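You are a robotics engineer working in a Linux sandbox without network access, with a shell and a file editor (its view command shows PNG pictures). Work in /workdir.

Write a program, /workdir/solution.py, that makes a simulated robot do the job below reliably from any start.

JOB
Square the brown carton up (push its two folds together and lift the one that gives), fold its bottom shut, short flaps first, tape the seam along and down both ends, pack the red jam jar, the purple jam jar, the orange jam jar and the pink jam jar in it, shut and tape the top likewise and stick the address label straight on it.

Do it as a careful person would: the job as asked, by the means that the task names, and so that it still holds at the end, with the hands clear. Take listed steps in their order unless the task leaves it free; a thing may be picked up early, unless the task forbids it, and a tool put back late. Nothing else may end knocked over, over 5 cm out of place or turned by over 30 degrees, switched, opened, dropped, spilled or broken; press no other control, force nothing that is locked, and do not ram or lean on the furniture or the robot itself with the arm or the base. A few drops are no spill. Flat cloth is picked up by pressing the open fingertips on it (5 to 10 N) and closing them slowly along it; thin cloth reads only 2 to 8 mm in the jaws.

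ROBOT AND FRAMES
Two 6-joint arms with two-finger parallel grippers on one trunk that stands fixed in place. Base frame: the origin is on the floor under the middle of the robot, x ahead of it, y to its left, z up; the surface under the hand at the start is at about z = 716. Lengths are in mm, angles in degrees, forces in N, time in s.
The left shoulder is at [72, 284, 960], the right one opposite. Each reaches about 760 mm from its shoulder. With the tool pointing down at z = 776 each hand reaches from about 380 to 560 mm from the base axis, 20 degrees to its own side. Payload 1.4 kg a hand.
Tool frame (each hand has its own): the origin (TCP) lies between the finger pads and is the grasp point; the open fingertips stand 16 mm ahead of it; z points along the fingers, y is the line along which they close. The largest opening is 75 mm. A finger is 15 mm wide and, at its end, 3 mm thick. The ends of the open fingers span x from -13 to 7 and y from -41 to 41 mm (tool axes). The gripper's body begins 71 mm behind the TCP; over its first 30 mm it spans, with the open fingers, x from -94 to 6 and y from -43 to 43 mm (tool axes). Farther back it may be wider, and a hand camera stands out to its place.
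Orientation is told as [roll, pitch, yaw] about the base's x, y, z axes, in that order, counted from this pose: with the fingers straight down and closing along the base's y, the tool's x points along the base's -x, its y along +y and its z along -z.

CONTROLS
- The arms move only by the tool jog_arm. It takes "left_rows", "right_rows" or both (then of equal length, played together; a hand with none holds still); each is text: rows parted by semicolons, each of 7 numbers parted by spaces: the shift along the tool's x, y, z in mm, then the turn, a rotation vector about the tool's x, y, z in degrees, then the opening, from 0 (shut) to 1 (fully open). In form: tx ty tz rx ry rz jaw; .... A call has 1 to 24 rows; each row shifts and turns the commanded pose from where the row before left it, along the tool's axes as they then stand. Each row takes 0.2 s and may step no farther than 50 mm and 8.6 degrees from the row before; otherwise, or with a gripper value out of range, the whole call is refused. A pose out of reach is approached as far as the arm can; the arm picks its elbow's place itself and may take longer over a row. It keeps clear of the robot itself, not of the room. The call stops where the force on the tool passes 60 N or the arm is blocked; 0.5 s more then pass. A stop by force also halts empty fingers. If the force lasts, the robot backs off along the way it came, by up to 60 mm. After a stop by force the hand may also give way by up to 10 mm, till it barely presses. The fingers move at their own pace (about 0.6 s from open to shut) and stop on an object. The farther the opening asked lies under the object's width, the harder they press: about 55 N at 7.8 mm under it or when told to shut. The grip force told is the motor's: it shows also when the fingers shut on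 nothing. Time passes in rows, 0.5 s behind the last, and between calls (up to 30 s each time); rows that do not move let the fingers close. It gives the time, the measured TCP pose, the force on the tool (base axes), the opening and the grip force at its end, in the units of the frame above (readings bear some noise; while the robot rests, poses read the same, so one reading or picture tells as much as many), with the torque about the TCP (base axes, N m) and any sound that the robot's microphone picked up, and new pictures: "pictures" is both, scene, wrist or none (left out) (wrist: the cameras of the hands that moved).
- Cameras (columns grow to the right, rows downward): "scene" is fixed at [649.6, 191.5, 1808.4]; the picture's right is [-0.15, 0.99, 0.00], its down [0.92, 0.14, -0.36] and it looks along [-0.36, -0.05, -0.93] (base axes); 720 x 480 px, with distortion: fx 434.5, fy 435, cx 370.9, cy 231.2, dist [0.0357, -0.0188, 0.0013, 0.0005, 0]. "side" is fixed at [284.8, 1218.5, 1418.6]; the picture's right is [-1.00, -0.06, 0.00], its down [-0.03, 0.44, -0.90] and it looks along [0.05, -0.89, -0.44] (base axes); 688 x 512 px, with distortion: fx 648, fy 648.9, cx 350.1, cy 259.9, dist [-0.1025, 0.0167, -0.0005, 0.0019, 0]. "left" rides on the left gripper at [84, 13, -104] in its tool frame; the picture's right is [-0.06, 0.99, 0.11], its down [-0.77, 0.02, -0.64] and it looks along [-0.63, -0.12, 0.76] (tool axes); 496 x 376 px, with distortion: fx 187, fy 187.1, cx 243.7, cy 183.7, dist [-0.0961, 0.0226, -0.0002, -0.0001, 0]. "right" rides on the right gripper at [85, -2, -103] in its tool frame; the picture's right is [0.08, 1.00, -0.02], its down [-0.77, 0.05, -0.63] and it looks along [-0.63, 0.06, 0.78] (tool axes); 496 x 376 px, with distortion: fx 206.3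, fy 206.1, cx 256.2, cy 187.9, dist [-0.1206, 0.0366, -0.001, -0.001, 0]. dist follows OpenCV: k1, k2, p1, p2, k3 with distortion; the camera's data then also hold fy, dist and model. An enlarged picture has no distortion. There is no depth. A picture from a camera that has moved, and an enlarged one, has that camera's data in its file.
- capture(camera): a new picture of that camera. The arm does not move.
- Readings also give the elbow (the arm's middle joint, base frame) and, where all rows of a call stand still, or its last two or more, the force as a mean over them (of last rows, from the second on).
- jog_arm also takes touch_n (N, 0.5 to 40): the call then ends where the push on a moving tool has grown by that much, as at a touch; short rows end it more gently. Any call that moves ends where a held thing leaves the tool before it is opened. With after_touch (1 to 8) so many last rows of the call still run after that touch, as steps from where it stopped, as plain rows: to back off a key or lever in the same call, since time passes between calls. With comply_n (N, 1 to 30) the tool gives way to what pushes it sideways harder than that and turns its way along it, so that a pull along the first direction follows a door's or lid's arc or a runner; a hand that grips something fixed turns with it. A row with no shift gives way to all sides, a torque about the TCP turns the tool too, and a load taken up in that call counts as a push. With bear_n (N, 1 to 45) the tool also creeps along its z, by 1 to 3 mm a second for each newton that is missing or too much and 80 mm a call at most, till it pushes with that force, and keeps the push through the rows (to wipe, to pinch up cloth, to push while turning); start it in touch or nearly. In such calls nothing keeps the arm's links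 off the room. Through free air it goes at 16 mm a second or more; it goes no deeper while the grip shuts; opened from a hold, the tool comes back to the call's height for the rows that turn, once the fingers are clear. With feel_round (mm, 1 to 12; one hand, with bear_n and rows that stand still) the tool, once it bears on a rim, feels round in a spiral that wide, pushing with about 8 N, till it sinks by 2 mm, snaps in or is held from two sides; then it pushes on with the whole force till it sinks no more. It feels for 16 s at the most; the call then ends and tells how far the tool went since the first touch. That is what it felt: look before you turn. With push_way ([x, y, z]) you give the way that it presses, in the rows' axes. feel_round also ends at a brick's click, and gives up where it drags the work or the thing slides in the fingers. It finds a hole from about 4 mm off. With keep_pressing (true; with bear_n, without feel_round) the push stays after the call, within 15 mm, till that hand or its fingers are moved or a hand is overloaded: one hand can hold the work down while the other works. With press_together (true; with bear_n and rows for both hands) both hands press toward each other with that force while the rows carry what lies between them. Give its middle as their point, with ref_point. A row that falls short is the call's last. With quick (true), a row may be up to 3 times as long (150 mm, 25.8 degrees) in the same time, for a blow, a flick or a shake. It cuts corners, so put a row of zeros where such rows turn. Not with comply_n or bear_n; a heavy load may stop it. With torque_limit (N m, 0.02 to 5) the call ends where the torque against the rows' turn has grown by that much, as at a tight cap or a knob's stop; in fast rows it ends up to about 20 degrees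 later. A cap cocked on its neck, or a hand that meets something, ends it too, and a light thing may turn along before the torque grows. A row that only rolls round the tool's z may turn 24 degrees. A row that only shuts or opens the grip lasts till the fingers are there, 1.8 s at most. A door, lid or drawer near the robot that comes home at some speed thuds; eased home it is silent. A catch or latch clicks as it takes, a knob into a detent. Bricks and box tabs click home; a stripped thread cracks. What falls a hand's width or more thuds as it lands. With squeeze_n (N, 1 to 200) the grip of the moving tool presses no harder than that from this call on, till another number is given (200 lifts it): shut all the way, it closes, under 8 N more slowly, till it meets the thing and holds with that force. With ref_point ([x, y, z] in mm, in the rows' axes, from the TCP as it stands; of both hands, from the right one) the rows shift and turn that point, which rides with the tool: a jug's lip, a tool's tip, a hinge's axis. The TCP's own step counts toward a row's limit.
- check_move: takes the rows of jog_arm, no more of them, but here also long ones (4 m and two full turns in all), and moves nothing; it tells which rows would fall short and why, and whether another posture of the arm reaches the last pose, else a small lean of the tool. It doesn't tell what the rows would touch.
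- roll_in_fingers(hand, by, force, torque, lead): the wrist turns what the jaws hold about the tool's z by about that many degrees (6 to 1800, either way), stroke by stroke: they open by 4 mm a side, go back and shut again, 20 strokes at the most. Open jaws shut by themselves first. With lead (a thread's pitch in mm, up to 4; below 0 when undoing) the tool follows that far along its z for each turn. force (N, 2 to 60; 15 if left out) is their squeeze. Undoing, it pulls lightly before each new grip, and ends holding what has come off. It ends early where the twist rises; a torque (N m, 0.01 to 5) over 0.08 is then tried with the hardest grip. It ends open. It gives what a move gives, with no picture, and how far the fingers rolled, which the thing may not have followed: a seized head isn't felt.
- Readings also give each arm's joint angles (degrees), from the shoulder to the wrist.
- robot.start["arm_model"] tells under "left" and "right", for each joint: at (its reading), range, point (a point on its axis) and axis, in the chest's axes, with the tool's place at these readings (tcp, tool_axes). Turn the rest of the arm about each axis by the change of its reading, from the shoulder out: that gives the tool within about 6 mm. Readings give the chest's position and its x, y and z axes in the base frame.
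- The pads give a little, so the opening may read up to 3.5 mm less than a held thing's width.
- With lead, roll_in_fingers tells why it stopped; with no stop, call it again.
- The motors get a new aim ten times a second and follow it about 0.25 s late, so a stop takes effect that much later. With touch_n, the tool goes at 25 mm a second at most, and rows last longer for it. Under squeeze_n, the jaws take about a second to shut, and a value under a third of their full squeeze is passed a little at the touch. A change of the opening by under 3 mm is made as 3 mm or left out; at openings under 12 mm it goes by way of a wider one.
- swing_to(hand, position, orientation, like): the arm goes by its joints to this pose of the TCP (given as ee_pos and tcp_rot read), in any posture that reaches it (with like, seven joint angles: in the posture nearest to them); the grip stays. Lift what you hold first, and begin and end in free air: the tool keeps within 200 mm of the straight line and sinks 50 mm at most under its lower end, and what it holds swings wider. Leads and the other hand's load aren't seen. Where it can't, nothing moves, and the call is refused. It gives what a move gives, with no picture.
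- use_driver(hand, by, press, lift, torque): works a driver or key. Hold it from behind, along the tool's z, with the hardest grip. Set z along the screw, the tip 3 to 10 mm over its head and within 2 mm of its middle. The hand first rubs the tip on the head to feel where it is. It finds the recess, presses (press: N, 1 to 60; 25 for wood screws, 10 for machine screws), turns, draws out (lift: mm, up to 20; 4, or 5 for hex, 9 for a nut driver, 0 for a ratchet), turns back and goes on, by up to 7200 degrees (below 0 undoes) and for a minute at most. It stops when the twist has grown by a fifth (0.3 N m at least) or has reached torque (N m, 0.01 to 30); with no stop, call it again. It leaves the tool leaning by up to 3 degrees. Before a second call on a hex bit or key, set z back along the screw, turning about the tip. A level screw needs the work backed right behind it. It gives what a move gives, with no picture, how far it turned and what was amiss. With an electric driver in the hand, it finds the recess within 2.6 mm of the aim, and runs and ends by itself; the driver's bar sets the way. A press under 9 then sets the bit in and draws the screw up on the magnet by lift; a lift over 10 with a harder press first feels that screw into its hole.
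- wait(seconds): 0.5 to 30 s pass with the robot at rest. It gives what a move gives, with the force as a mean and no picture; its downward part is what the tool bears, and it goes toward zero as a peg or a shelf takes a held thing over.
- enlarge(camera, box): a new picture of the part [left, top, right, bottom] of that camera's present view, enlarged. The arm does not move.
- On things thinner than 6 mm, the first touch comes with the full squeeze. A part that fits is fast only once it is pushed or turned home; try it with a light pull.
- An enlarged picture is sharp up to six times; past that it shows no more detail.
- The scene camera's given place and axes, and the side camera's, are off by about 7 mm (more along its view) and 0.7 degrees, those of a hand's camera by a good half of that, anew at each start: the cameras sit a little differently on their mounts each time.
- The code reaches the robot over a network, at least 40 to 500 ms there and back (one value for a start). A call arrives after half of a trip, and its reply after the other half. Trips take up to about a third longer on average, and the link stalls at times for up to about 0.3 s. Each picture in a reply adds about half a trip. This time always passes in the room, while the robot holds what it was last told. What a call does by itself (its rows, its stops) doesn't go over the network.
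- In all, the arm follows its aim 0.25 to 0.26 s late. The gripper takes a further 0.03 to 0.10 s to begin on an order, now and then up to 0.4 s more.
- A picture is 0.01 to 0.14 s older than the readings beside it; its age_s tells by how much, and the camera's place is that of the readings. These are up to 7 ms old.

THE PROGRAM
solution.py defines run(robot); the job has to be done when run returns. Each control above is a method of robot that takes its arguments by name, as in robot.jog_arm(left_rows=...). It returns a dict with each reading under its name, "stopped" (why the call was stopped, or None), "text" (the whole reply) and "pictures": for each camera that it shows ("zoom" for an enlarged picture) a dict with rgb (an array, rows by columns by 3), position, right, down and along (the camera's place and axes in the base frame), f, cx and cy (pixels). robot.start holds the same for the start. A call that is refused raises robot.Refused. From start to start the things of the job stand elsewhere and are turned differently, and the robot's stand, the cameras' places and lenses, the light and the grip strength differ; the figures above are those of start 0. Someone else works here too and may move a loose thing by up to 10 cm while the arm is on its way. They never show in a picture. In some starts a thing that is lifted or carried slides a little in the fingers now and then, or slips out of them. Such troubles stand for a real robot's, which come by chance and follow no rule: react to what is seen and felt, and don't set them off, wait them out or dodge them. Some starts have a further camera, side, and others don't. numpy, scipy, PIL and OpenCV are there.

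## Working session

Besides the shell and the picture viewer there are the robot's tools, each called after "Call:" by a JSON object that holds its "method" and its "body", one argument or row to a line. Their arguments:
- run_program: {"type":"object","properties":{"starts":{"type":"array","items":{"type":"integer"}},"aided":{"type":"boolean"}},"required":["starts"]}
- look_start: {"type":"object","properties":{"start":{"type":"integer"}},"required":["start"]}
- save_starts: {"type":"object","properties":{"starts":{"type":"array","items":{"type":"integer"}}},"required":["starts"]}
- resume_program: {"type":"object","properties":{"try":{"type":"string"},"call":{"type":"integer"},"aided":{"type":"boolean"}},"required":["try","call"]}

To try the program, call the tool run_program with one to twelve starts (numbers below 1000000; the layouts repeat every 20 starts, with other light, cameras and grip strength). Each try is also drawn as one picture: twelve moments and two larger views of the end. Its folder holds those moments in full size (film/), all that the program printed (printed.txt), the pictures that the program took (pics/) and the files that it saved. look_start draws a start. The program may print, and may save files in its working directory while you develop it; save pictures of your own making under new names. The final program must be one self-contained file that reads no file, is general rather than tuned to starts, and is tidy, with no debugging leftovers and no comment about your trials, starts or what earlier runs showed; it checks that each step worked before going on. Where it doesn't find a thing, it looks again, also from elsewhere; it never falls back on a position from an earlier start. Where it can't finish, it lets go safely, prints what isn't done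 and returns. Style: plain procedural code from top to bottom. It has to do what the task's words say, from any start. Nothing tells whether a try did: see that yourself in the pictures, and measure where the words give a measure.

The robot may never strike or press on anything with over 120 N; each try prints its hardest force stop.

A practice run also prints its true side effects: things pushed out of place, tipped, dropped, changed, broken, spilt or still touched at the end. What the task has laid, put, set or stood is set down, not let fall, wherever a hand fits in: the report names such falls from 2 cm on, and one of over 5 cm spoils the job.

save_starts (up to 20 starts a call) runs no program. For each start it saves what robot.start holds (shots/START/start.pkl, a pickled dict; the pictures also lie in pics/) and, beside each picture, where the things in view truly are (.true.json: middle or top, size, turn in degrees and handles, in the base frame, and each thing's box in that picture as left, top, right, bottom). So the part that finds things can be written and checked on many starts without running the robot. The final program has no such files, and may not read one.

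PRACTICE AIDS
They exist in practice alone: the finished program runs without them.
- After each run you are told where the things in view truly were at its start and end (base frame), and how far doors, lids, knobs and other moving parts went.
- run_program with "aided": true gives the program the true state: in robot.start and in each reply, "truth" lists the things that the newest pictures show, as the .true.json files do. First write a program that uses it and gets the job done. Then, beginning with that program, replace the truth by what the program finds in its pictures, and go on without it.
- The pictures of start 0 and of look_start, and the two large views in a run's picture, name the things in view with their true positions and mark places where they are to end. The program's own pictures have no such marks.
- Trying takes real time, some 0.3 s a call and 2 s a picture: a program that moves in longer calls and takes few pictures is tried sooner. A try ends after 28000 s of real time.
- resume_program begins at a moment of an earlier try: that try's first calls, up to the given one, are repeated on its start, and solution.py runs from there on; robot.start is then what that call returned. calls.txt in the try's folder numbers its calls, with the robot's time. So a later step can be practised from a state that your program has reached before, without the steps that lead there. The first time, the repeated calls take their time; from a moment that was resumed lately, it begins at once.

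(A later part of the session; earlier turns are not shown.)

Call:
{"method": "run_program", "body": {
  "starts": [121,122,123,124,125,126,127,128,129,130,132,133]
}}

```text
start 121: the program ran to its end; ended at 1245 s after 571 calls; force stops 0; side effects: none; picture: runs/110_start121/film.png
truly, at the start (base frame, mm): brown carton middle [471.0, -79.0, 725.0], turned -97.0 degrees; jam jar middle [461.0, -507.0, 761.0], turned -11.0 degrees; brown carton inside top [430.0, -74.0, 802.0], turned -97.0 degrees; jam jar middle [385.0, -395.0, 761.0], turned -39.0 degrees; jam jar middle [359.0, -484.0, 761.0], turned 137.0 degrees; jam jar middle [467.0, -445.0, 761.0], turned 53.0 degrees; address label middle [544.0, 339.0, 799.0], turned -69.0 degrees; label feeder middle [568.0, 348.0, 761.0], turned -69.0 degrees; red tape gun middle [478.0, 178.0, 753.0], turned -3.0 degrees; jar tray middle [420.0, -449.0, 730.0], turned -25.0 degrees; hand towel middle [260.0, -883.0, 884.0], its own corners [[99.0, -1104.0, 884.0], [398.0, -1112.0, 884.0], [414.0, -670.0, 884.0], [116.0, -662.0, 884.0]], 100% lying open; soap bar drawer middle [293.0, -821.0, 779.0], slid to 0.0 (shut 0.0, open 270.0); brown carton right bottom flap middle [369.0, -243.0, 728.0], turned to -0.0 degrees (shut 90.0, open 0.0)
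truly, at the end (base frame, mm): brown carton middle [471.0, -112.0, 773.0], turned -149.0 degrees; jam jar middle [453.0, 8.0, 763.0], turned 2.0 degrees; brown carton inside top [432.0, -46.0, 731.0], turned -149.0 degrees; jam jar middle [488.0, -50.0, 763.0], turned 83.0 degrees; jam jar middle [374.0, -37.0, 763.0], turned 78.0 degrees; jam jar middle [410.0, -96.0, 763.0], turned 175.0 degrees; address label middle [422.0, -15.0, 824.0], turned -59.0 degrees; hand towel middle [260.0, -883.0, 884.0], its own corners [[99.0, -1104.0, 884.0], [398.0, -1112.0, 884.0], [414.0, -670.0, 884.0], [116.0, -662.0, 884.0]], 100% lying open; soap bar drawer middle [293.0, -821.0, 779.0], slid to 0.0 (shut 0.0, open 270.0)
truly, parts that move: soap bar drawer slides from 0 (shut) to 270 (open) mm: 0 at the start, 0 to 0 on the way, 0 at the end; brown carton right bottom flap turns from 90 (shut) to 0 (open) degrees: -0 at the start, -0.1 to 99.5 on the way, 89.7 at the end; brown carton back wall turns from 90 (shut) to 0 (open) degrees: 178 at the start, 45 to 178 on the way, 89.3 at the end; brown carton back bottom flap turns from 90 (shut) to 0 (open) degrees: 0 at the start, -79.5 to 90.3 on the way, 90 at the end; brown carton back top flap turns from 90 (shut) to 0 (open) degrees: 0 at the start, -3.5 to 90.3 on the way, 90.1 at the end; brown carton left bottom flap turns from 90 (shut) to 0 (open) degrees: 0 at the start, -3.2 to 99 on the way, 89.7 at the end; brown carton front bottom flap turns from 90 (shut) to 0 (open) degrees: 0 at the start, -0.1 to 90.3 on the way, 90 at the end; brown carton right wall turns from 90 (shut) to 0 (open) degrees: 2 at the start, 2 to 106.3 on the way, 90.7 at the end
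The carton is packed, taped and labelled.

start 122: the program ran to its end; ended at 1145 s after 574 calls; force stops 0; side effects: none; picture: runs/110_start122/film.png
truly, at the start (base frame, mm): jam jar middle [361.0, -297.0, 760.0], turned 146.0 degrees; brown carton inside top [461.0, 131.0, 797.0], turned -116.0 degrees; jam jar middle [409.0, -232.0, 760.0], turned 15.0 degrees; jam jar middle [455.0, -356.0, 760.0], turned -19.0 degrees; jam jar middle [480.0, -281.0, 760.0], turned 119.0 degrees; address label middle [549.0, 507.0, 793.0], turned -115.0 degrees; jar tray middle [424.0, -307.0, 724.0], turned 54.0 degrees; brown carton right wall middle [424.0, -46.0, 723.0], turned to 2.0 degrees (shut 90.0, open 0.0); brown carton right top flap middle [498.0, -81.0, 723.0], turned to -0.0 degrees (shut 90.0, open 0.0); brown carton back wall middle [435.0, -23.0, 729.0], turned to 178.0 degrees (shut 90.0, open 0.0); brown carton right bottom flap middle [350.0, -10.0, 723.0], turned to -0.0 degrees (shut 90.0, open 0.0); brown carton back top flap middle [513.0, -60.0, 729.0], turned to 0.0 degrees (shut 90.0, open 0.0); brown carton back bottom flap middle [357.0, 14.0, 729.0], turned to 0.0 degrees (shut 90.0, open 0.0); label feeder middle [572.0, 495.0, 756.0], turned -115.0 degrees; red tape gun middle [530.0, 320.0, 747.0], turned 0.0 degrees; brown carton left bottom flap middle [436.0, 171.0, 727.0], turned to 0.0 degrees (shut 90.0, open 0.0)
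truly, at the end (base frame, mm): brown carton middle [404.0, 82.0, 768.0], turned 36.0 degrees; jam jar middle [465.0, 73.0, 762.0], turned 65.0 degrees; brown carton inside top [449.0, 20.0, 726.0], turned 36.0 degrees; jam jar middle [502.0, 21.0, 762.0], turned 143.0 degrees; jam jar middle [390.0, 20.0, 762.0], turned -110.0 degrees; jam jar middle [427.0, -33.0, 762.0], turned -115.0 degrees; address label middle [432.0, 47.0, 819.0], turned 125.0 degrees; hand towel middle [296.0, -746.0, 879.0], its own corners [[135.0, -967.0, 879.0], [434.0, -975.0, 879.0], [450.0, -533.0, 879.0], [151.0, -525.0, 879.0]], 100% lying open; soap bar drawer middle [329.0, -684.0, 774.0], slid to 0.0 (shut 0.0, open 270.0)
truly, parts that move: brown carton right wall turns from 90 (shut) to 0 (open) degrees: 2 at the start, 2 to 135 on the way, 90.3 at the end; brown carton right top flap turns from 90 (shut) to 0 (open) degrees: -0 at the start, -0.5 to 99.2 on the way, 89.8 at the end; brown carton back wall turns from 90 (shut) to 0 (open) degrees: 178 at the start, 45 to 178 on the way, 89.7 at the end; brown carton right bottom flap turns from 90 (shut) to 0 (open) degrees: -0 at the start, -1.6 to 98.4 on the way, 89.7 at the end; brown carton back top flap turns from 90 (shut) to 0 (open) degrees: 0 at the start, -2.5 to 90.7 on the way, 89.6 at the end; brown carton back bottom flap turns from 90 (shut) to 0 (open) degrees: 0 at the start, -77.6 to 90.9 on the way, 90 at the end; brown carton left bottom flap turns from 90 (shut) to 0 (open) degrees: 0 at the start, 0 to 99.8 on the way, 89.7 at the end; soap bar drawer slides from 0 (shut) to 270 (open) mm: 0 at the start, 0 to 0 on the way, 0 at the end
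The carton is packed, taped and labelled.

start 123: the program ran to its end; ended at 1278 s after 614 calls; force stops 0; side effects: none; picture: runs/110_start123/film.png
truly, at the start (base frame, mm): brown carton middle [342.0, 13.0, 728.0], turned -114.0 degrees; jam jar middle [354.0, -365.0, 765.0], turned 19.0 degrees; brown carton inside top [303.0, 29.0, 805.0], turned -114.0 degrees; jam jar middle [258.0, -346.0, 765.0], turned 100.0 degrees; jam jar middle [233.0, -450.0, 765.0], turned -85.0 degrees; jam jar middle [310.0, -451.0, 765.0], turned -69.0 degrees; address label middle [369.0, 367.0, 802.0], turned -103.0 degrees; brown carton left bottom flap middle [276.0, 69.0, 735.0], turned to 0.0 degrees (shut 90.0, open 0.0); brown carton front bottom flap middle [263.0, 47.0, 728.0], turned to 0.0 degrees (shut 90.0, open 0.0); brown carton left wall middle [352.0, 36.0, 735.0], turned to 2.0 degrees (shut 90.0, open 0.0); jar tray middle [278.0, -410.0, 733.0], turned -106.0 degrees; brown carton right wall middle [272.0, -148.0, 731.0], turned to 2.0 degrees (shut 90.0, open 0.0); brown carton back top flap middle [361.0, -159.0, 737.0], turned to 0.0 degrees (shut 90.0, open 0.0); brown carton back wall middle [282.0, -125.0, 737.0], turned to 178.0 degrees (shut 90.0, open 0.0); brown carton back bottom flap middle [203.0, -90.0, 737.0], turned to 0.0 degrees (shut 90.0, open 0.0); brown carton left top flap middle [427.0, 3.0, 735.0], turned to 0.0 degrees (shut 90.0, open 0.0)
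truly, at the end (base frame, mm): brown carton middle [457.0, -94.0, 776.0], turned -140.0 degrees; jam jar middle [421.0, 23.0, 767.0], turned -34.0 degrees; brown carton inside top [408.0, -36.0, 734.0], turned -140.0 degrees; jam jar middle [465.0, -26.0, 767.0], turned -63.0 degrees; jam jar middle [353.0, -36.0, 767.0], turned -136.0 degrees; jam jar middle [400.0, -90.0, 767.0], turned 60.0 degrees; address label middle [390.0, -13.0, 827.0], turned 131.0 degrees; hand towel middle [149.0, -846.0, 887.0], its own corners [[-4.0, -1072.0, 887.0], [295.0, -1070.0, 887.0], [296.0, -628.0, 887.0], [-3.0, -630.0, 887.0]], 100% lying open; soap bar drawer middle [180.0, -783.0, 782.0], slid to 0.0 (shut 0.0, open 270.0); jar tray middle [278.0, -413.0, 733.0], turned -107.0 degrees
truly, parts that move: brown carton left bottom flap turns from 90 (shut) to 0 (open) degrees: 0 at the start, -3.4 to 99.1 on the way, 89.7 at the end; brown carton front bottom flap turns from 90 (shut) to 0 (open) degrees: 0 at the start, -0.2 to 90.6 on the way, 90 at the end; brown carton left wall turns from 90 (shut) to 0 (open) degrees: 2 at the start, 2 to 135 on the way, 91.7 at the end; brown carton right wall turns from 90 (shut) to 0 (open) degrees: 2 at the start, 2 to 106.6 on the way, 91.7 at the end; brown carton back top flap turns from 90 (shut) to 0 (open) degrees: 0 at the start, -0.9 to 90.3 on the way, 90.1 at the end; brown carton back wall turns from 90 (shut) to 0 (open) degrees: 178 at the start, 45 to 178 on the way, 88.3 at the end; brown carton back bottom flap turns from 90 (shut) to 0 (open) degrees: 0 at the start, -76.8 to 90.3 on the way, 90 at the end; brown carton left top flap turns from 90 (shut) to 0 (open) degrees: 0 at the start, -1.7 to 101 on the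 way, 89.8 at the end
Could not square the carton up: the carton does not slide.
The carton is packed, taped and labelled.

start 124: the program ran to its end; ended at 1287 s after 593 calls; force stops 0; side effects: none; picture: runs/110_start124/film.png
truly, at the start (base frame, mm): brown carton middle [321.0, 45.0, 730.0], turned -89.0 degrees; jam jar middle [297.0, -417.0, 769.0], turned 116.0 degrees; brown carton inside top [279.0, 45.0, 807.0], turned -89.0 degrees; jam jar middle [307.0, -343.0, 769.0], turned 126.0 degrees; jam jar middle [227.0, -348.0, 769.0], turned 51.0 degrees; jam jar middle [229.0, -415.0, 769.0], turned 14.0 degrees; address label middle [430.0, 412.0, 804.0], turned -97.0 degrees; label feeder middle [456.0, 408.0, 766.0], turned -97.0 degrees; red tape gun middle [370.0, 246.0, 757.0], turned 3.0 degrees; jar tray middle [274.0, -385.0, 734.0], turned 174.0 degrees; brown carton right wall middle [323.0, -130.0, 733.0], turned to 2.0 degrees (shut 90.0, open 0.0); brown carton back wall middle [323.0, -104.0, 739.0], turned to 178.0 degrees (shut 90.0, open 0.0); brown carton right bottom flap middle [241.0, -130.0, 733.0], turned to -0.0 degrees (shut 90.0, open 0.0); brown carton back top flap middle [409.0, -104.0, 739.0], turned to 0.0 degrees (shut 90.0, open 0.0); brown carton back bottom flap middle [236.0, -105.0, 739.0], turned to 0.0 degrees (shut 90.0, open 0.0); brown carton left wall middle [321.0, 71.0, 737.0], turned to 2.0 degrees (shut 90.0, open 0.0)
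truly, at the end (base frame, mm): brown carton middle [454.0, -112.0, 778.0], turned -144.0 degrees; jam jar middle [394.0, -106.0, 771.0], turned -117.0 degrees; brown carton inside top [409.0, -50.0, 736.0], turned -144.0 degrees; jam jar middle [467.0, -52.0, 771.0], turned -149.0 degrees; jam jar middle [351.0, -50.0, 771.0], turned -62.0 degrees; jam jar middle [425.0, 2.0, 771.0], turned -5.0 degrees; address label middle [386.0, -25.0, 828.0], turned 126.0 degrees; hand towel middle [151.0, -811.0, 889.0], its own corners [[-7.0, -1034.0, 889.0], [292.0, -1039.0, 889.0], [303.0, -596.0, 889.0], [4.0, -591.0, 889.0]], 100% lying open; soap bar drawer middle [183.0, -748.0, 784.0], slid to 0.0 (shut 0.0, open 270.0); jar tray middle [274.0, -385.0, 734.0], turned 174.0 degrees
truly, parts that move: brown carton right wall turns from 90 (shut) to 0 (open) degrees: 2 at the start, 2 to 106.9 on the way, 89.9 at the end; brown carton back wall turns from 90 (shut) to 0 (open) degrees: 178 at the start, 45 to 178 on the way, 90.1 at the end; brown carton right bottom flap turns from 90 (shut) to 0 (open) degrees: -0 at the start, -0.8 to 99.7 on the way, 89.7 at the end; brown carton back top flap turns from 90 (shut) to 0 (open) degrees: 0 at the start, -1 to 90.3 on the way, 90.2 at the end; brown carton back bottom flap turns from 90 (shut) to 0 (open) degrees: 0 at the start, -69.6 to 90.3 on the way, 90 at the end; brown carton left wall turns from 90 (shut) to 0 (open) degrees: 2 at the start, 2 to 135 on the way, 89.9 at the end; soap bar drawer slides from 0 (shut) to 270 (open) mm: 0 at the start, 0 to 0 on the way, 0 at the end; moth block drawer slides from 0 (shut) to 270 (open) mm: 0 at the start, 0 to 0 on the way, 0 at the end
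The carton is packed, taped and labelled.

start 125: the program ran to its end; ended at 1071 s after 468 calls; force stops 0; side effects: none; picture: runs/110_start125/film.png
truly, at the start (base frame, mm): jam jar middle [581.0, -218.0, 764.0], turned -60.0 degrees; brown carton inside top [417.0, 180.0, 802.0], turned -98.0 degrees; jam jar middle [536.0, -168.0, 764.0], turned -53.0 degrees; jam jar middle [513.0, -286.0, 764.0], turned 50.0 degrees; jam jar middle [462.0, -207.0, 764.0], turned 3.0 degrees; address label middle [463.0, 517.0, 799.0], turned -89.0 degrees; hand towel middle [322.0, -706.0, 884.0], its own corners [[182.0, -941.0, 885.0], [480.0, -922.0, 885.0], [456.0, -480.0, 885.0], [158.0, -499.0, 885.0]], 100% lying open; soap bar drawer middle [349.0, -641.0, 779.0], slid to 0.0 (shut 0.0, open 270.0); label feeder middle [489.0, 517.0, 761.0], turned -89.0 degrees; red tape gun middle [461.0, 365.0, 753.0], turned 1.0 degrees; brown carton left bottom flap middle [381.0, 211.0, 732.0], turned to 0.0 degrees (shut 90.0, open 0.0); brown carton front bottom flap middle [373.0, 186.0, 725.0], turned to 0.0 degrees (shut 90.0, open 0.0); brown carton left wall middle [462.0, 199.0, 732.0], turned to 2.0 degrees (shut 90.0, open 0.0); jar tray middle [529.0, -214.0, 730.0], turned 117.0 degrees
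truly, at the end (base frame, mm): brown carton middle [365.0, 92.0, 848.0], turned -147.0 degrees; jam jar middle [581.0, -218.0, 764.0], turned -60.0 degrees; brown carton inside top [407.0, 28.0, 890.0], turned -147.0 degrees; jam jar middle [536.0, -168.0, 764.0], turned -53.0 degrees; jam jar middle [513.0, -286.0, 764.0], turned 50.0 degrees; jam jar middle [462.0, -207.0, 764.0], turned 3.0 degrees; address label middle [463.0, 517.0, 799.0], turned -89.0 degrees; brown carton back bottom flap middle [427.0, -5.0, 896.0], turned to 90.3 degrees (shut 90.0, open 0.0); brown carton left bottom flap middle [460.0, 62.0, 892.0], turned to 90.0 degrees (shut 90.0, open 0.0); brown carton front bottom flap middle [386.0, 60.0, 896.0], turned to 90.3 degrees (shut 90.0, open 0.0); brown carton right bottom flap middle [353.0, -7.0, 892.0], turned to 90.0 degrees (shut 90.0, open 0.0); brown carton back wall middle [448.0, -37.0, 848.0], turned to 90.1 degrees (shut 90.0, open 0.0); brown carton left wall middle [492.0, 83.0, 848.0], turned to 89.9 degrees (shut 90.0, open 0.0); brown carton right wall middle [321.0, -27.0, 848.0], turned to 89.9 degrees (shut 90.0, open 0.0); brown carton back top flap middle [448.0, -37.0, 761.0], turned to -0.5 degrees (shut 90.0, open 0.0); brown carton left top flap middle [492.0, 83.0, 765.0], turned to 0.0 degrees (shut 90.0, open 0.0)
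truly, parts that move: soap bar drawer slides from 0 (shut) to 270 (open) mm: 0 at the start, 0 to 0 on the way, 0 at the end; brown carton left bottom flap turns from 90 (shut) to 0 (open) degrees: 0 at the start, -0.5 to 98.6 on the way, 90 at the end; brown carton front bottom flap turns from 90 (shut) to 0 (open) degrees: 0 at the start, -0.1 to 90.3 on the way, 90.3 at the end; brown carton left wall turns from 90 (shut) to 0 (open) degrees: 2 at the start, 2 to 92.6 on the way, 89.9 at the end; moth block drawer slides from 0 (shut) to 270 (open) mm: 0 at the start, 0 to 0 on the way, 0 at the end; brown carton left top flap turns from 90 (shut) to 0 (open) degrees: 0 at the start, 0 to 0 on the way, 0 at the end; brown carton front top flap turns from 90 (shut) to 0 (open) degrees: 0 at the start, 0 to 7 on the way, 5.7 at the end; brown carton back bottom flap turns from 90 (shut) to 0 (open) degrees: 0 at the start, -76.9 to 90.3 on the way, 90.3 at the end
Could not shut and tape the bottom: stopped in row 10 (left hand): the held thing left the tool; the commanded pose is now the measured one.
Could not shut and tape the bottom: the tape gun was not found.
Could not shut and tape the bottom: the tape gun was not found.
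Could not shut and tape the bottom: the tape gun was not found.
Could not shut and tape the bottom: the tape gun was not found.
Not done: shut and tape the bottom, turn the carton over, set the carton ready, pack the red jam jar, pack the purple jam jar, pack the orange jam jar, pack the pink jam jar, shut and tape the top, put the tape gun back, lay the label on, press the label down.

start 126: the program ran to its end; ended at 1133 s after 576 calls; force stops 0; side effects: none; picture: runs/110_start126/film.png
truly, at the start (base frame, mm): brown carton middle [403.0, 57.0, 726.0], turned -77.0 degrees; jam jar middle [435.0, -270.0, 765.0], turned -175.0 degrees; brown carton inside top [362.0, 48.0, 803.0], turned -77.0 degrees; jam jar middle [530.0, -333.0, 765.0], turned -123.0 degrees; jam jar middle [535.0, -263.0, 765.0], turned -13.0 degrees; jam jar middle [437.0, -339.0, 765.0], turned 102.0 degrees; address label middle [500.0, 518.0, 799.0], turned -106.0 degrees; brown carton left bottom flap middle [317.0, 64.0, 733.0], turned to 0.0 degrees (shut 90.0, open 0.0); brown carton left wall middle [397.0, 82.0, 733.0], turned to 2.0 degrees (shut 90.0, open 0.0); brown carton front bottom flap middle [319.0, 38.0, 726.0], turned to 0.0 degrees (shut 90.0, open 0.0); hand towel middle [317.0, -743.0, 885.0], its own corners [[172.0, -975.0, 885.0], [471.0, -962.0, 885.0], [456.0, -520.0, 885.0], [157.0, -532.0, 885.0]], 100% lying open; brown carton left top flap middle [478.0, 100.0, 733.0], turned to 0.0 degrees (shut 90.0, open 0.0); soap bar drawer middle [345.0, -678.0, 780.0], slid to 0.0 (shut 0.0, open 270.0); brown carton front top flap middle [487.0, 76.0, 726.0], turned to 0.0 degrees (shut 90.0, open 0.0); brown carton back bottom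 flap middle [352.0, -108.0, 735.0], turned to 0.0 degrees (shut 90.0, open 0.0); brown carton back wall middle [436.0, -89.0, 735.0], turned to 178.0 degrees (shut 90.0, open 0.0)
truly, at the end (base frame, mm): brown carton middle [463.0, -110.0, 774.0], turned -151.0 degrees; jam jar middle [452.0, 10.0, 767.0], turned 63.0 degrees; brown carton inside top [426.0, -42.0, 732.0], turned -151.0 degrees; jam jar middle [485.0, -49.0, 767.0], turned 55.0 degrees; jam jar middle [371.0, -32.0, 767.0], turned -62.0 degrees; jam jar middle [404.0, -94.0, 767.0], turned -139.0 degrees; address label middle [413.0, -15.0, 824.0], turned 118.0 degrees; hand towel middle [317.0, -743.0, 885.0], its own corners [[172.0, -975.0, 885.0], [471.0, -962.0, 885.0], [456.0, -520.0, 885.0], [157.0, -532.0, 885.0]], 100% lying open; soap bar drawer middle [345.0, -678.0, 780.0], slid to 0.0 (shut 0.0, open 270.0)
truly, parts that move: brown carton left bottom flap turns from 90 (shut) to 0 (open) degrees: 0 at the start, -3.3 to 99.1 on the way, 89.7 at the end; brown carton left wall turns from 90 (shut) to 0 (open) degrees: 2 at the start, 2 to 135 on the way, 91.2 at the end; brown carton front bottom flap turns from 90 (shut) to 0 (open) degrees: 0 at the start, -1.2 to 90.7 on the way, 90 at the end; brown carton left top flap turns from 90 (shut) to 0 (open) degrees: 0 at the start, -3.7 to 98.5 on the way, 89.9 at the end; soap bar drawer slides from 0 (shut) to 270 (open) mm: 0 at the start, 0 to 0 on the way, 0 at the end; brown carton front top flap turns from 90 (shut) to 0 (open) degrees: 0 at the start, -0.9 to 90.3 on the way, 90.2 at the end; brown carton back bottom flap turns from 90 (shut) to 0 (open) degrees: 0 at the start, -73.3 to 90.3 on the way, 90 at the end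; brown carton back wall turns from 90 (shut) to 0 (open) degrees: 178 at the start, 45 to 178 on the way, 88.8 at the end
The carton is packed, taped and labelled.

start 127: the program ran to its end; ended at 1288 s after 625 calls; force stops 0; side effects: none; picture: runs/110_start127/film.png
truly, at the start (base frame, mm): brown carton middle [425.0, -54.0, 725.0], turned -115.0 degrees; jam jar middle [413.0, -411.0, 763.0], turned 178.0 degrees; brown carton inside top [387.0, -36.0, 802.0], turned -115.0 degrees; jam jar middle [430.0, -517.0, 763.0], turned -149.0 degrees; jam jar middle [326.0, -513.0, 763.0], turned 113.0 degrees; jam jar middle [331.0, -434.0, 763.0], turned -36.0 degrees; address label middle [481.0, 346.0, 799.0], turned -104.0 degrees; label feeder middle [506.0, 339.0, 761.0], turned -104.0 degrees; brown carton back wall middle [363.0, -190.0, 734.0], turned to 178.0 degrees (shut 90.0, open 0.0); red tape gun middle [456.0, 195.0, 752.0], turned -5.0 degrees; brown carton right bottom flap middle [277.0, -178.0, 728.0], turned to -0.0 degrees (shut 90.0, open 0.0); brown carton back bottom flap middle [284.0, -154.0, 734.0], turned to 0.0 degrees (shut 90.0, open 0.0); brown carton back top flap middle [441.0, -226.0, 734.0], turned to 0.0 degrees (shut 90.0, open 0.0); jar tray middle [375.0, -462.0, 729.0], turned 176.0 degrees; brown carton front bottom flap middle [347.0, -18.0, 725.0], turned to 0.0 degrees (shut 90.0, open 0.0); brown carton front top flap middle [504.0, -90.0, 725.0], turned to 0.0 degrees (shut 90.0, open 0.0)
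truly, at the end (base frame, mm): brown carton middle [468.0, -112.0, 773.0], turned -152.0 degrees; jam jar middle [453.0, 8.0, 765.0], turned 116.0 degrees; brown carton inside top [432.0, -45.0, 731.0], turned -152.0 degrees; jam jar middle [489.0, -53.0, 765.0], turned -31.0 degrees; jam jar middle [376.0, -36.0, 765.0], turned 105.0 degrees; jam jar middle [408.0, -96.0, 765.0], turned 84.0 degrees; address label middle [412.0, -18.0, 824.0], turned 118.0 degrees; hand towel middle [174.0, -869.0, 884.0], its own corners [[4.0, -1082.0, 884.0], [302.0, -1104.0, 884.0], [338.0, -663.0, 884.0], [40.0, -641.0, 884.0]], 100% lying open; soap bar drawer middle [210.0, -808.0, 779.0], slid to 0.0 (shut 0.0, open 270.0); jar tray middle [375.0, -462.0, 729.0], turned 176.0 degrees
truly, parts that move: brown carton back wall turns from 90 (shut) to 0 (open) degrees: 178 at the start, 45 to 178 on the way, 89.3 at the end; brown carton right bottom flap turns from 90 (shut) to 0 (open) degrees: -0 at the start, -0.2 to 99.2 on the way, 89.7 at the end; brown carton back bottom flap turns from 90 (shut) to 0 (open) degrees: 0 at the start, -77.3 to 90.3 on the way, 90 at the end; brown carton back top flap turns from 90 (shut) to 0 (open) degrees: 0 at the start, -4 to 90.3 on the way, 90.2 at the end; brown carton front bottom flap turns from 90 (shut) to 0 (open) degrees: 0 at the start, -1.7 to 90.3 on the way, 90 at the end; brown carton front top flap turns from 90 (shut) to 0 (open) degrees: 0 at the start, -0.8 to 90.3 on the way, 90.1 at the end; soap bar drawer slides from 0 (shut) to 270 (open) mm: 0 at the start, 0 to 0 on the way, 0 at the end; brown carton right top flap turns from 90 (shut) to 0 (open) degrees: -0 at the start, -3.7 to 97.6 on the way, 89.8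 at the end
The carton is packed, taped and labelled.

start 128: the program ran to its end; ended at 1293 s after 580 calls; force stops 0; side effects: none; picture: runs/110_start128/film.png
truly, at the start (base frame, mm): brown carton middle [490.0, 56.0, 728.0], turned -92.0 degrees; jam jar middle [404.0, -410.0, 764.0], turned 81.0 degrees; brown carton inside top [448.0, 58.0, 805.0], turned -92.0 degrees; jam jar middle [425.0, -313.0, 764.0], turned 14.0 degrees; jam jar middle [522.0, -363.0, 764.0], turned -23.0 degrees; jam jar middle [469.0, -422.0, 764.0], turned -18.0 degrees; address label middle [417.0, 453.0, 802.0], turned -76.0 degrees; hand towel middle [326.0, -769.0, 887.0], its own corners [[190.0, -1007.0, 887.0], [488.0, -983.0, 887.0], [457.0, -541.0, 887.0], [159.0, -565.0, 887.0]], 100% lying open; soap bar drawer middle [352.0, -704.0, 782.0], slid to 0.0 (shut 0.0, open 270.0); label feeder middle [442.0, 459.0, 764.0], turned -76.0 degrees; red tape gun middle [457.0, 305.0, 755.0], turned -5.0 degrees; jar tray middle [469.0, -369.0, 733.0], turned -111.0 degrees; brown carton left bottom flap middle [408.0, 84.0, 735.0], turned to 0.0 degrees (shut 90.0, open 0.0); brown carton front bottom flap middle [404.0, 59.0, 728.0], turned to 0.0 degrees (shut 90.0, open 0.0); brown carton left wall middle [491.0, 81.0, 735.0], turned to 2.0 degrees (shut 90.0, open 0.0)
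truly, at the end (base frame, mm): brown carton middle [456.0, -102.0, 776.0], turned -145.0 degrees; jam jar middle [429.0, 20.0, 766.0], turned 24.0 degrees; brown carton inside top [412.0, -40.0, 734.0], turned -145.0 degrees; jam jar middle [473.0, -43.0, 766.0], turned 137.0 degrees; jam jar middle [357.0, -35.0, 766.0], turned -89.0 degrees; jam jar middle [401.0, -95.0, 766.0], turned 108.0 degrees; address label middle [392.0, -17.0, 827.0], turned 125.0 degrees; hand towel middle [326.0, -769.0, 887.0], its own corners [[190.0, -1007.0, 887.0], [488.0, -983.0, 887.0], [457.0, -541.0, 887.0], [159.0, -565.0, 887.0]], 100% lying open; soap bar drawer middle [352.0, -704.0, 782.0], slid to 0.0 (shut 0.0, open 270.0)
truly, parts that move: soap bar drawer slides from 0 (shut) to 270 (open) mm: 0 at the start, 0 to 0 on the way, 0 at the end; brown carton left bottom flap turns from 90 (shut) to 0 (open) degrees: 0 at the start, -2.6 to 103.2 on the way, 89.7 at the end; brown carton front bottom flap turns from 90 (shut) to 0 (open) degrees: 0 at the start, -0.5 to 90.3 on the way, 90 at the end; brown carton left wall turns from 90 (shut) to 0 (open) degrees: 2 at the start, 2 to 106.3 on the way, 91.1 at the end; moth block drawer slides from 0 (shut) to 270 (open) mm: 0 at the start, 0 to 0 on the way, 0 at the end; brown carton right bottom flap turns from 90 (shut) to 0 (open) degrees: -0 at the start, -0 to 104.3 on the way, 89.7 at the end; brown carton right wall turns from 90 (shut) to 0 (open) degrees: 2 at the start, 2 to 135 on the way, 91.1 at the end; brown carton back bottom flap turns from 90 (shut) to 0 (open) degrees: 0 at the start, -57.9 to 90.3 on the way, 90 at the end
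The carton is packed, taped and labelled.

start 129: the program ran to its end; ended at 1160 s after 553 calls; force stops 0; side effects: none; picture: runs/110_start129/film.png
truly, at the start (base frame, mm): jam jar middle [501.0, -255.0, 749.0], turned 113.0 degrees; brown carton inside top [389.0, 76.0, 789.0], turned -81.0 degrees; jam jar middle [495.0, -349.0, 749.0], turned -33.0 degrees; jam jar middle [587.0, -347.0, 749.0], turned -159.0 degrees; jam jar middle [579.0, -269.0, 749.0], turned -139.0 degrees; address label middle [482.0, 434.0, 785.0], turned -71.0 degrees; brown carton left bottom flap middle [345.0, 94.0, 718.0], turned to 0.0 degrees (shut 90.0, open 0.0); brown carton front bottom flap middle [346.0, 69.0, 712.0], turned to 0.0 degrees (shut 90.0, open 0.0); brown carton left wall middle [427.0, 107.0, 718.0], turned to 2.0 degrees (shut 90.0, open 0.0); brown carton right bottom flap middle [377.0, -104.0, 715.0], turned to -0.0 degrees (shut 90.0, open 0.0); jar tray middle [552.0, -301.0, 716.0], turned -11.0 degrees; brown carton back bottom flap middle [369.0, -79.0, 721.0], turned to 0.0 degrees (shut 90.0, open 0.0); brown carton left top flap middle [508.0, 120.0, 718.0], turned to 0.0 degrees (shut 90.0, open 0.0); brown carton right wall middle [458.0, -91.0, 715.0], turned to 2.0 degrees (shut 90.0, open 0.0); brown carton front top flap middle [516.0, 96.0, 712.0], turned to 0.0 degrees (shut 90.0, open 0.0); brown carton back wall middle [454.0, -66.0, 721.0], turned to 178.0 degrees (shut 90.0, open 0.0)
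truly, at the end (base frame, mm): brown carton middle [386.0, 19.0, 760.0], turned 31.0 degrees; jam jar middle [446.0, 5.0, 751.0], turned 53.0 degrees; brown carton inside top [425.0, -47.0, 718.0], turned 31.0 degrees; jam jar middle [481.0, -51.0, 751.0], turned 87.0 degrees; jam jar middle [369.0, -40.0, 751.0], turned -97.0 degrees; jam jar middle [403.0, -99.0, 751.0], turned 90.0 degrees; address label middle [409.0, -21.0, 810.0], turned 120.0 degrees; hand towel middle [373.0, -804.0, 871.0], its own corners [[241.0, -1042.0, 871.0], [538.0, -1014.0, 871.0], [501.0, -574.0, 871.0], [203.0, -602.0, 871.0]], 100% lying open; soap bar drawer middle [398.0, -738.0, 766.0], slid to 0.0 (shut 0.0, open 270.0)
truly, parts that move: brown carton left bottom flap turns from 90 (shut) to 0 (open) degrees: 0 at the start, 0 to 99.9 on the way, 89.7 at the end; brown carton front bottom flap turns from 90 (shut) to 0 (open) degrees: 0 at the start, -0.1 to 90.3 on the way, 90 at the end; brown carton left wall turns from 90 (shut) to 0 (open) degrees: 2 at the start, 2 to 135 on the way, 90.6 at the end; brown carton right bottom flap turns from 90 (shut) to 0 (open) degrees: -0 at the start, -1.7 to 100 on the way, 89.7 at the end; brown carton back bottom flap turns from 90 (shut) to 0 (open) degrees: 0 at the start, -77.8 to 90.3 on the way, 90 at the end; brown carton left top flap turns from 90 (shut) to 0 (open) degrees: 0 at the start, -2.8 to 99.3 on the way, 89.8 at the end; brown carton right wall turns from 90 (shut) to 0 (open) degrees: 2 at the start, 2 to 92.5 on the way, 90.6 at the end; brown carton front top flap turns from 90 (shut) to 0 (open) degrees: 0 at the start, -0.7 to 90.3 on the way, 90.2 at the end
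The carton is packed, taped and labelled.

start 130: the program ran to its end; ended at 1138 s after 587 calls; force stops 0; side effects: none; picture: runs/110_start130/film.png
truly, at the start (base frame, mm): jam jar middle [407.0, -265.0, 759.0], turned -36.0 degrees; brown carton inside top [318.0, 187.0, 799.0], turned -88.0 degrees; jam jar middle [459.0, -202.0, 759.0], turned -87.0 degrees; jam jar middle [336.0, -184.0, 759.0], turned -140.0 degrees; jam jar middle [422.0, -131.0, 759.0], turned 127.0 degrees; address label middle [370.0, 560.0, 796.0], turned -51.0 degrees; hand towel middle [337.0, -679.0, 881.0], its own corners [[210.0, -920.0, 881.0], [507.0, -886.0, 881.0], [460.0, -446.0, 881.0], [163.0, -480.0, 881.0]], 100% lying open; brown carton left bottom flap middle [277.0, 210.0, 729.0], turned to 0.0 degrees (shut 90.0, open 0.0); brown carton front bottom flap middle [274.0, 185.0, 722.0], turned to 0.0 degrees (shut 90.0, open 0.0); brown carton left wall middle [359.0, 214.0, 729.0], turned to 2.0 degrees (shut 90.0, open 0.0); soap bar drawer middle [361.0, -612.0, 776.0], slid to 0.0 (shut 0.0, open 270.0); brown carton back bottom flap middle [280.0, 35.0, 731.0], turned to 0.0 degrees (shut 90.0, open 0.0); brown carton back wall middle [366.0, 39.0, 731.0], turned to 178.0 degrees (shut 90.0, open 0.0); brown carton left top flap middle [442.0, 217.0, 729.0], turned to 0.0 degrees (shut 90.0, open 0.0); brown carton right bottom flap middle [285.0, 10.0, 725.0], turned to -0.0 degrees (shut 90.0, open 0.0); brown carton front top flap middle [447.0, 192.0, 722.0], turned to 0.0 degrees (shut 90.0, open 0.0)
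truly, at the end (base frame, mm): brown carton middle [348.0, 141.0, 770.0], turned 37.0 degrees; jam jar middle [410.0, 139.0, 761.0], turned -102.0 degrees; brown carton inside top [395.0, 80.0, 728.0], turned 37.0 degrees; jam jar middle [453.0, 82.0, 761.0], turned 52.0 degrees; jam jar middle [340.0, 84.0, 761.0], turned 167.0 degrees; jam jar middle [382.0, 28.0, 761.0], turned -106.0 degrees; address label middle [381.0, 107.0, 821.0], turned 127.0 degrees; hand towel middle [337.0, -679.0, 881.0], its own corners [[210.0, -920.0, 881.0], [507.0, -886.0, 881.0], [460.0, -446.0, 881.0], [163.0, -480.0, 881.0]], 100% lying open; soap bar drawer middle [361.0, -612.0, 776.0], slid to 0.0 (shut 0.0, open 270.0); label feeder middle [390.0, 577.0, 758.0], turned -51.0 degrees
truly, parts that move: brown carton left bottom flap turns from 90 (shut) to 0 (open) degrees: 0 at the start, -0.1 to 101 on the way, 89.7 at the end; brown carton front bottom flap turns from 90 (shut) to 0 (open) degrees: 0 at the start, -0.1 to 90.3 on the way, 90 at the end; brown carton left wall turns from 90 (shut) to 0 (open) degrees: 2 at the start, 2 to 92.4 on the way, 87.5 at the end; soap bar drawer slides from 0 (shut) to 270 (open) mm: 0 at the start, 0 to 0 on the way, 0 at the end; brown carton back bottom flap turns from 90 (shut) to 0 (open) degrees: 0 at the start, -75.9 to 90.3 on the way, 90 at the end; brown carton back wall turns from 90 (shut) to 0 (open) degrees: 178 at the start, 45 to 178 on the way, 92.5 at the end; brown carton left top flap turns from 90 (shut) to 0 (open) degrees: 0 at the start, -3.8 to 96.6 on the way, 89.8 at the end; brown carton right bottom flap turns from 90 (shut) to 0 (open) degrees: -0 at the start, -2.8 to 100.2 on the way, 89.7 at the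 end
The carton is packed, taped and labelled.

start 132: the program ran to its end; ended at 1139 s after 580 calls; force stops 0; side effects: none; picture: runs/110_start132/film.png
truly, at the start (base frame, mm): brown carton middle [437.0, -86.0, 714.0], turned -87.0 degrees; jam jar middle [433.0, -513.0, 749.0], turned -130.0 degrees; brown carton inside top [395.0, -88.0, 791.0], turned -87.0 degrees; jam jar middle [431.0, -449.0, 749.0], turned 111.0 degrees; jam jar middle [372.0, -431.0, 749.0], turned -137.0 degrees; jam jar middle [351.0, -510.0, 749.0], turned 84.0 degrees; address label middle [445.0, 341.0, 787.0], turned -98.0 degrees; label feeder middle [471.0, 337.0, 750.0], turned -98.0 degrees; jar tray middle [390.0, -479.0, 718.0], turned -93.0 degrees; red tape gun middle [473.0, 167.0, 741.0], turned -3.0 degrees; brown carton right bottom flap middle [364.0, -265.0, 717.0], turned to -0.0 degrees (shut 90.0, open 0.0); brown carton back bottom flap middle [358.0, -240.0, 723.0], turned to 0.0 degrees (shut 90.0, open 0.0); brown carton right wall middle [446.0, -261.0, 717.0], turned to 2.0 degrees (shut 90.0, open 0.0); brown carton back wall middle [445.0, -236.0, 723.0], turned to 178.0 degrees (shut 90.0, open 0.0); brown carton right top flap middle [528.0, -256.0, 717.0], turned to -0.0 degrees (shut 90.0, open 0.0); brown carton back top flap middle [531.0, -231.0, 723.0], turned to 0.0 degrees (shut 90.0, open 0.0)
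truly, at the end (base frame, mm): brown carton middle [468.0, -111.0, 762.0], turned -151.0 degrees; jam jar middle [456.0, 6.0, 751.0], turned -131.0 degrees; brown carton inside top [430.0, -44.0, 720.0], turned -151.0 degrees; jam jar middle [489.0, -54.0, 751.0], turned -130.0 degrees; jam jar middle [375.0, -35.0, 751.0], turned 139.0 degrees; jam jar middle [409.0, -97.0, 751.0], turned -161.0 degrees; address label middle [415.0, -20.0, 814.0], turned 119.0 degrees; hand towel middle [260.0, -885.0, 873.0], its own corners [[100.0, -1107.0, 873.0], [399.0, -1114.0, 873.0], [413.0, -671.0, 873.0], [114.0, -664.0, 873.0]], 100% lying open; soap bar drawer middle [292.0, -822.0, 768.0], slid to 0.0 (shut 0.0, open 270.0)
truly, parts that move: brown carton right bottom flap turns from 90 (shut) to 0 (open) degrees: -0 at the start, -0.1 to 100.7 on the way, 89.7 at the end; brown carton back bottom flap turns from 90 (shut) to 0 (open) degrees: 0 at the start, -73.6 to 90.3 on the way, 90 at the end; brown carton right wall turns from 90 (shut) to 0 (open) degrees: 2 at the start, 2 to 135 on the way, 90.9 at the end; brown carton back wall turns from 90 (shut) to 0 (open) degrees: 178 at the start, 45 to 178 on the way, 89.1 at the end; brown carton right top flap turns from 90 (shut) to 0 (open) degrees: -0 at the start, -2 to 100.2 on the way, 89.7 at the end; brown carton back top flap turns from 90 (shut) to 0 (open) degrees: 0 at the start, -1 to 90.3 on the way, 90.1 at the end; soap bar drawer slides from 0 (shut) to 270 (open) mm: 0 at the start, 0 to 0 on the way, 0 at the end; brown carton left bottom flap turns from 90 (shut) to 0 (open) degrees: 0 at the start, -3 to 100.7 on the way, 89.7 at the end
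The carton is packed, taped and labelled.

start 133: the program ran to its end; ended at 1334 s after 641 calls; force stops 0; side effects: none; picture: runs/110_start133/film.png
truly, at the start (base frame, mm): brown carton middle [337.0, 91.0, 714.0], turned -99.0 degrees; jam jar middle [455.0, -335.0, 751.0], turned 73.0 degrees; brown carton inside top [295.0, 97.0, 790.0], turned -99.0 degrees; jam jar middle [413.0, -236.0, 751.0], turned 63.0 degrees; jam jar middle [391.0, -371.0, 751.0], turned 72.0 degrees; jam jar middle [347.0, -274.0, 751.0], turned -46.0 degrees; address label middle [362.0, 433.0, 787.0], turned -83.0 degrees; brown carton left wall middle [341.0, 115.0, 720.0], turned to 2.0 degrees (shut 90.0, open 0.0); brown carton left bottom flap middle [259.0, 129.0, 720.0], turned to 0.0 degrees (shut 90.0, open 0.0); brown carton front bottom flap middle [252.0, 104.0, 714.0], turned to 0.0 degrees (shut 90.0, open 0.0); brown carton left top flap middle [422.0, 102.0, 720.0], turned to 0.0 degrees (shut 90.0, open 0.0); soap bar drawer middle [209.0, -726.0, 767.0], slid to 0.0 (shut 0.0, open 270.0); brown carton front top flap middle [422.0, 77.0, 714.0], turned to 0.0 degrees (shut 90.0, open 0.0); brown carton back wall middle [313.0, -57.0, 723.0], turned to 178.0 degrees (shut 90.0, open 0.0); hand towel middle [179.0, -790.0, 873.0], its own corners [[31.0, -1019.0, 873.0], [330.0, -1011.0, 873.0], [322.0, -569.0, 873.0], [23.0, -577.0, 873.0]], 100% lying open; brown carton back bottom flap middle [228.0, -44.0, 723.0], turned to 0.0 degrees (shut 90.0, open 0.0)
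truly, at the end (base frame, mm): brown carton middle [452.0, -35.0, 762.0], turned -140.0 degrees; jam jar middle [412.0, 77.0, 753.0], turned 25.0 degrees; brown carton inside top [402.0, 24.0, 720.0], turned -140.0 degrees; jam jar middle [456.0, 28.0, 753.0], turned -166.0 degrees; jam jar middle [344.0, 22.0, 753.0], turned 22.0 degrees; jam jar middle [388.0, -31.0, 753.0], turned 85.0 degrees; address label middle [373.0, 43.0, 812.0], turned 130.0 degrees; hand towel middle [179.0, -790.0, 873.0], its own corners [[31.0, -1019.0, 873.0], [330.0, -1011.0, 873.0], [322.0, -569.0, 873.0], [23.0, -577.0, 873.0]], 100% lying open; soap bar drawer middle [209.0, -726.0, 767.0], slid to 0.0 (shut 0.0, open 270.0)
truly, parts that move: brown carton left wall turns from 90 (shut) to 0 (open) degrees: 2 at the start, 2 to 135 on the way, 88.6 at the end; brown carton left bottom flap turns from 90 (shut) to 0 (open) degrees: 0 at the start, -2.4 to 98.2 on the way, 89.7 at the end; brown carton front bottom flap turns from 90 (shut) to 0 (open) degrees: 0 at the start, -0.3 to 90.7 on the way, 90 at the end; brown carton left top flap turns from 90 (shut) to 0 (open) degrees: 0 at the start, -1.5 to 99.1 on the way, 89.8 at the end; soap bar drawer slides from 0 (shut) to 270 (open) mm: 0 at the start, 0 to 0 on the way, 0 at the end; brown carton front top flap turns from 90 (shut) to 0 (open) degrees: 0 at the start, -0.1 to 90.7 on the way, 90.1 at the end; brown carton back wall turns from 90 (shut) to 0 (open) degrees: 178 at the start, 45 to 178 on the way, 91.4 at the end; brown carton back bottom flap turns from 90 (shut) to 0 (open) degrees: 0 at the start, -68.5 to 90.3 on the way, 90 at the end
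Could not shut and tape the top: the hand is held back.
The carton is packed, taped and labelled.
```

```bash
cd /workdir; for s in 121 122 123 124 125 126 127 128 129 130 132 133; do echo "== $s"; grep -h "TROUBLE\|ALL DONE" runs/110_start$s/log.txt | cut -c1-190; done
```

```text
== 121
[571] ===== ALL DONE 1855
== 122
[574] ===== ALL DONE 1765
== 123
[103] TROUBLE the carton does not slide square_up:1444 slide_flat:1396
[614] ===== ALL DONE 2066
== 124
[593] ===== ALL DONE 1980
== 125
[244] TROUBLE stopped in row 10 (left hand): the held thing left the tool; the commanded pose is now the measured one shut_and_tape:2386 tape_seam:1981 lay_gun:1908 reach:1172 swing:484 foll
[298] TROUBLE the tape gun was not found shut_and_tape:2386 tape_seam:1972 take_gun:1894 approach:1210 see_gun:1864 search:1059
[352] TROUBLE the tape gun was not found shut_and_tape:2386 tape_seam:1972 take_gun:1894 approach:1210 see_gun:1864 search:1059
[406] TROUBLE the tape gun was not found shut_and_tape:2386 tape_seam:1972 take_gun:1894 approach:1210 see_gun:1864 search:1059
[464] TROUBLE the tape gun was not found shut_and_tape:2386 tape_seam:1972 take_gun:1894 approach:1210 see_gun:1864 search:1059
== 126
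[576] ===== ALL DONE 1740
== 127
[625] ===== ALL DONE 2044
== 128
[580] ===== ALL DONE 1964
== 129
[553] ===== ALL DONE 1807
== 130
[587] ===== ALL DONE 1803
== 132
[580] ===== ALL DONE 1837
== 133
[478] TROUBLE the hand is held back shut_and_tape:2386 tape_seam:1974 tape_near_half:1942 home_in:1202
[641] ===== ALL DONE 2099
```

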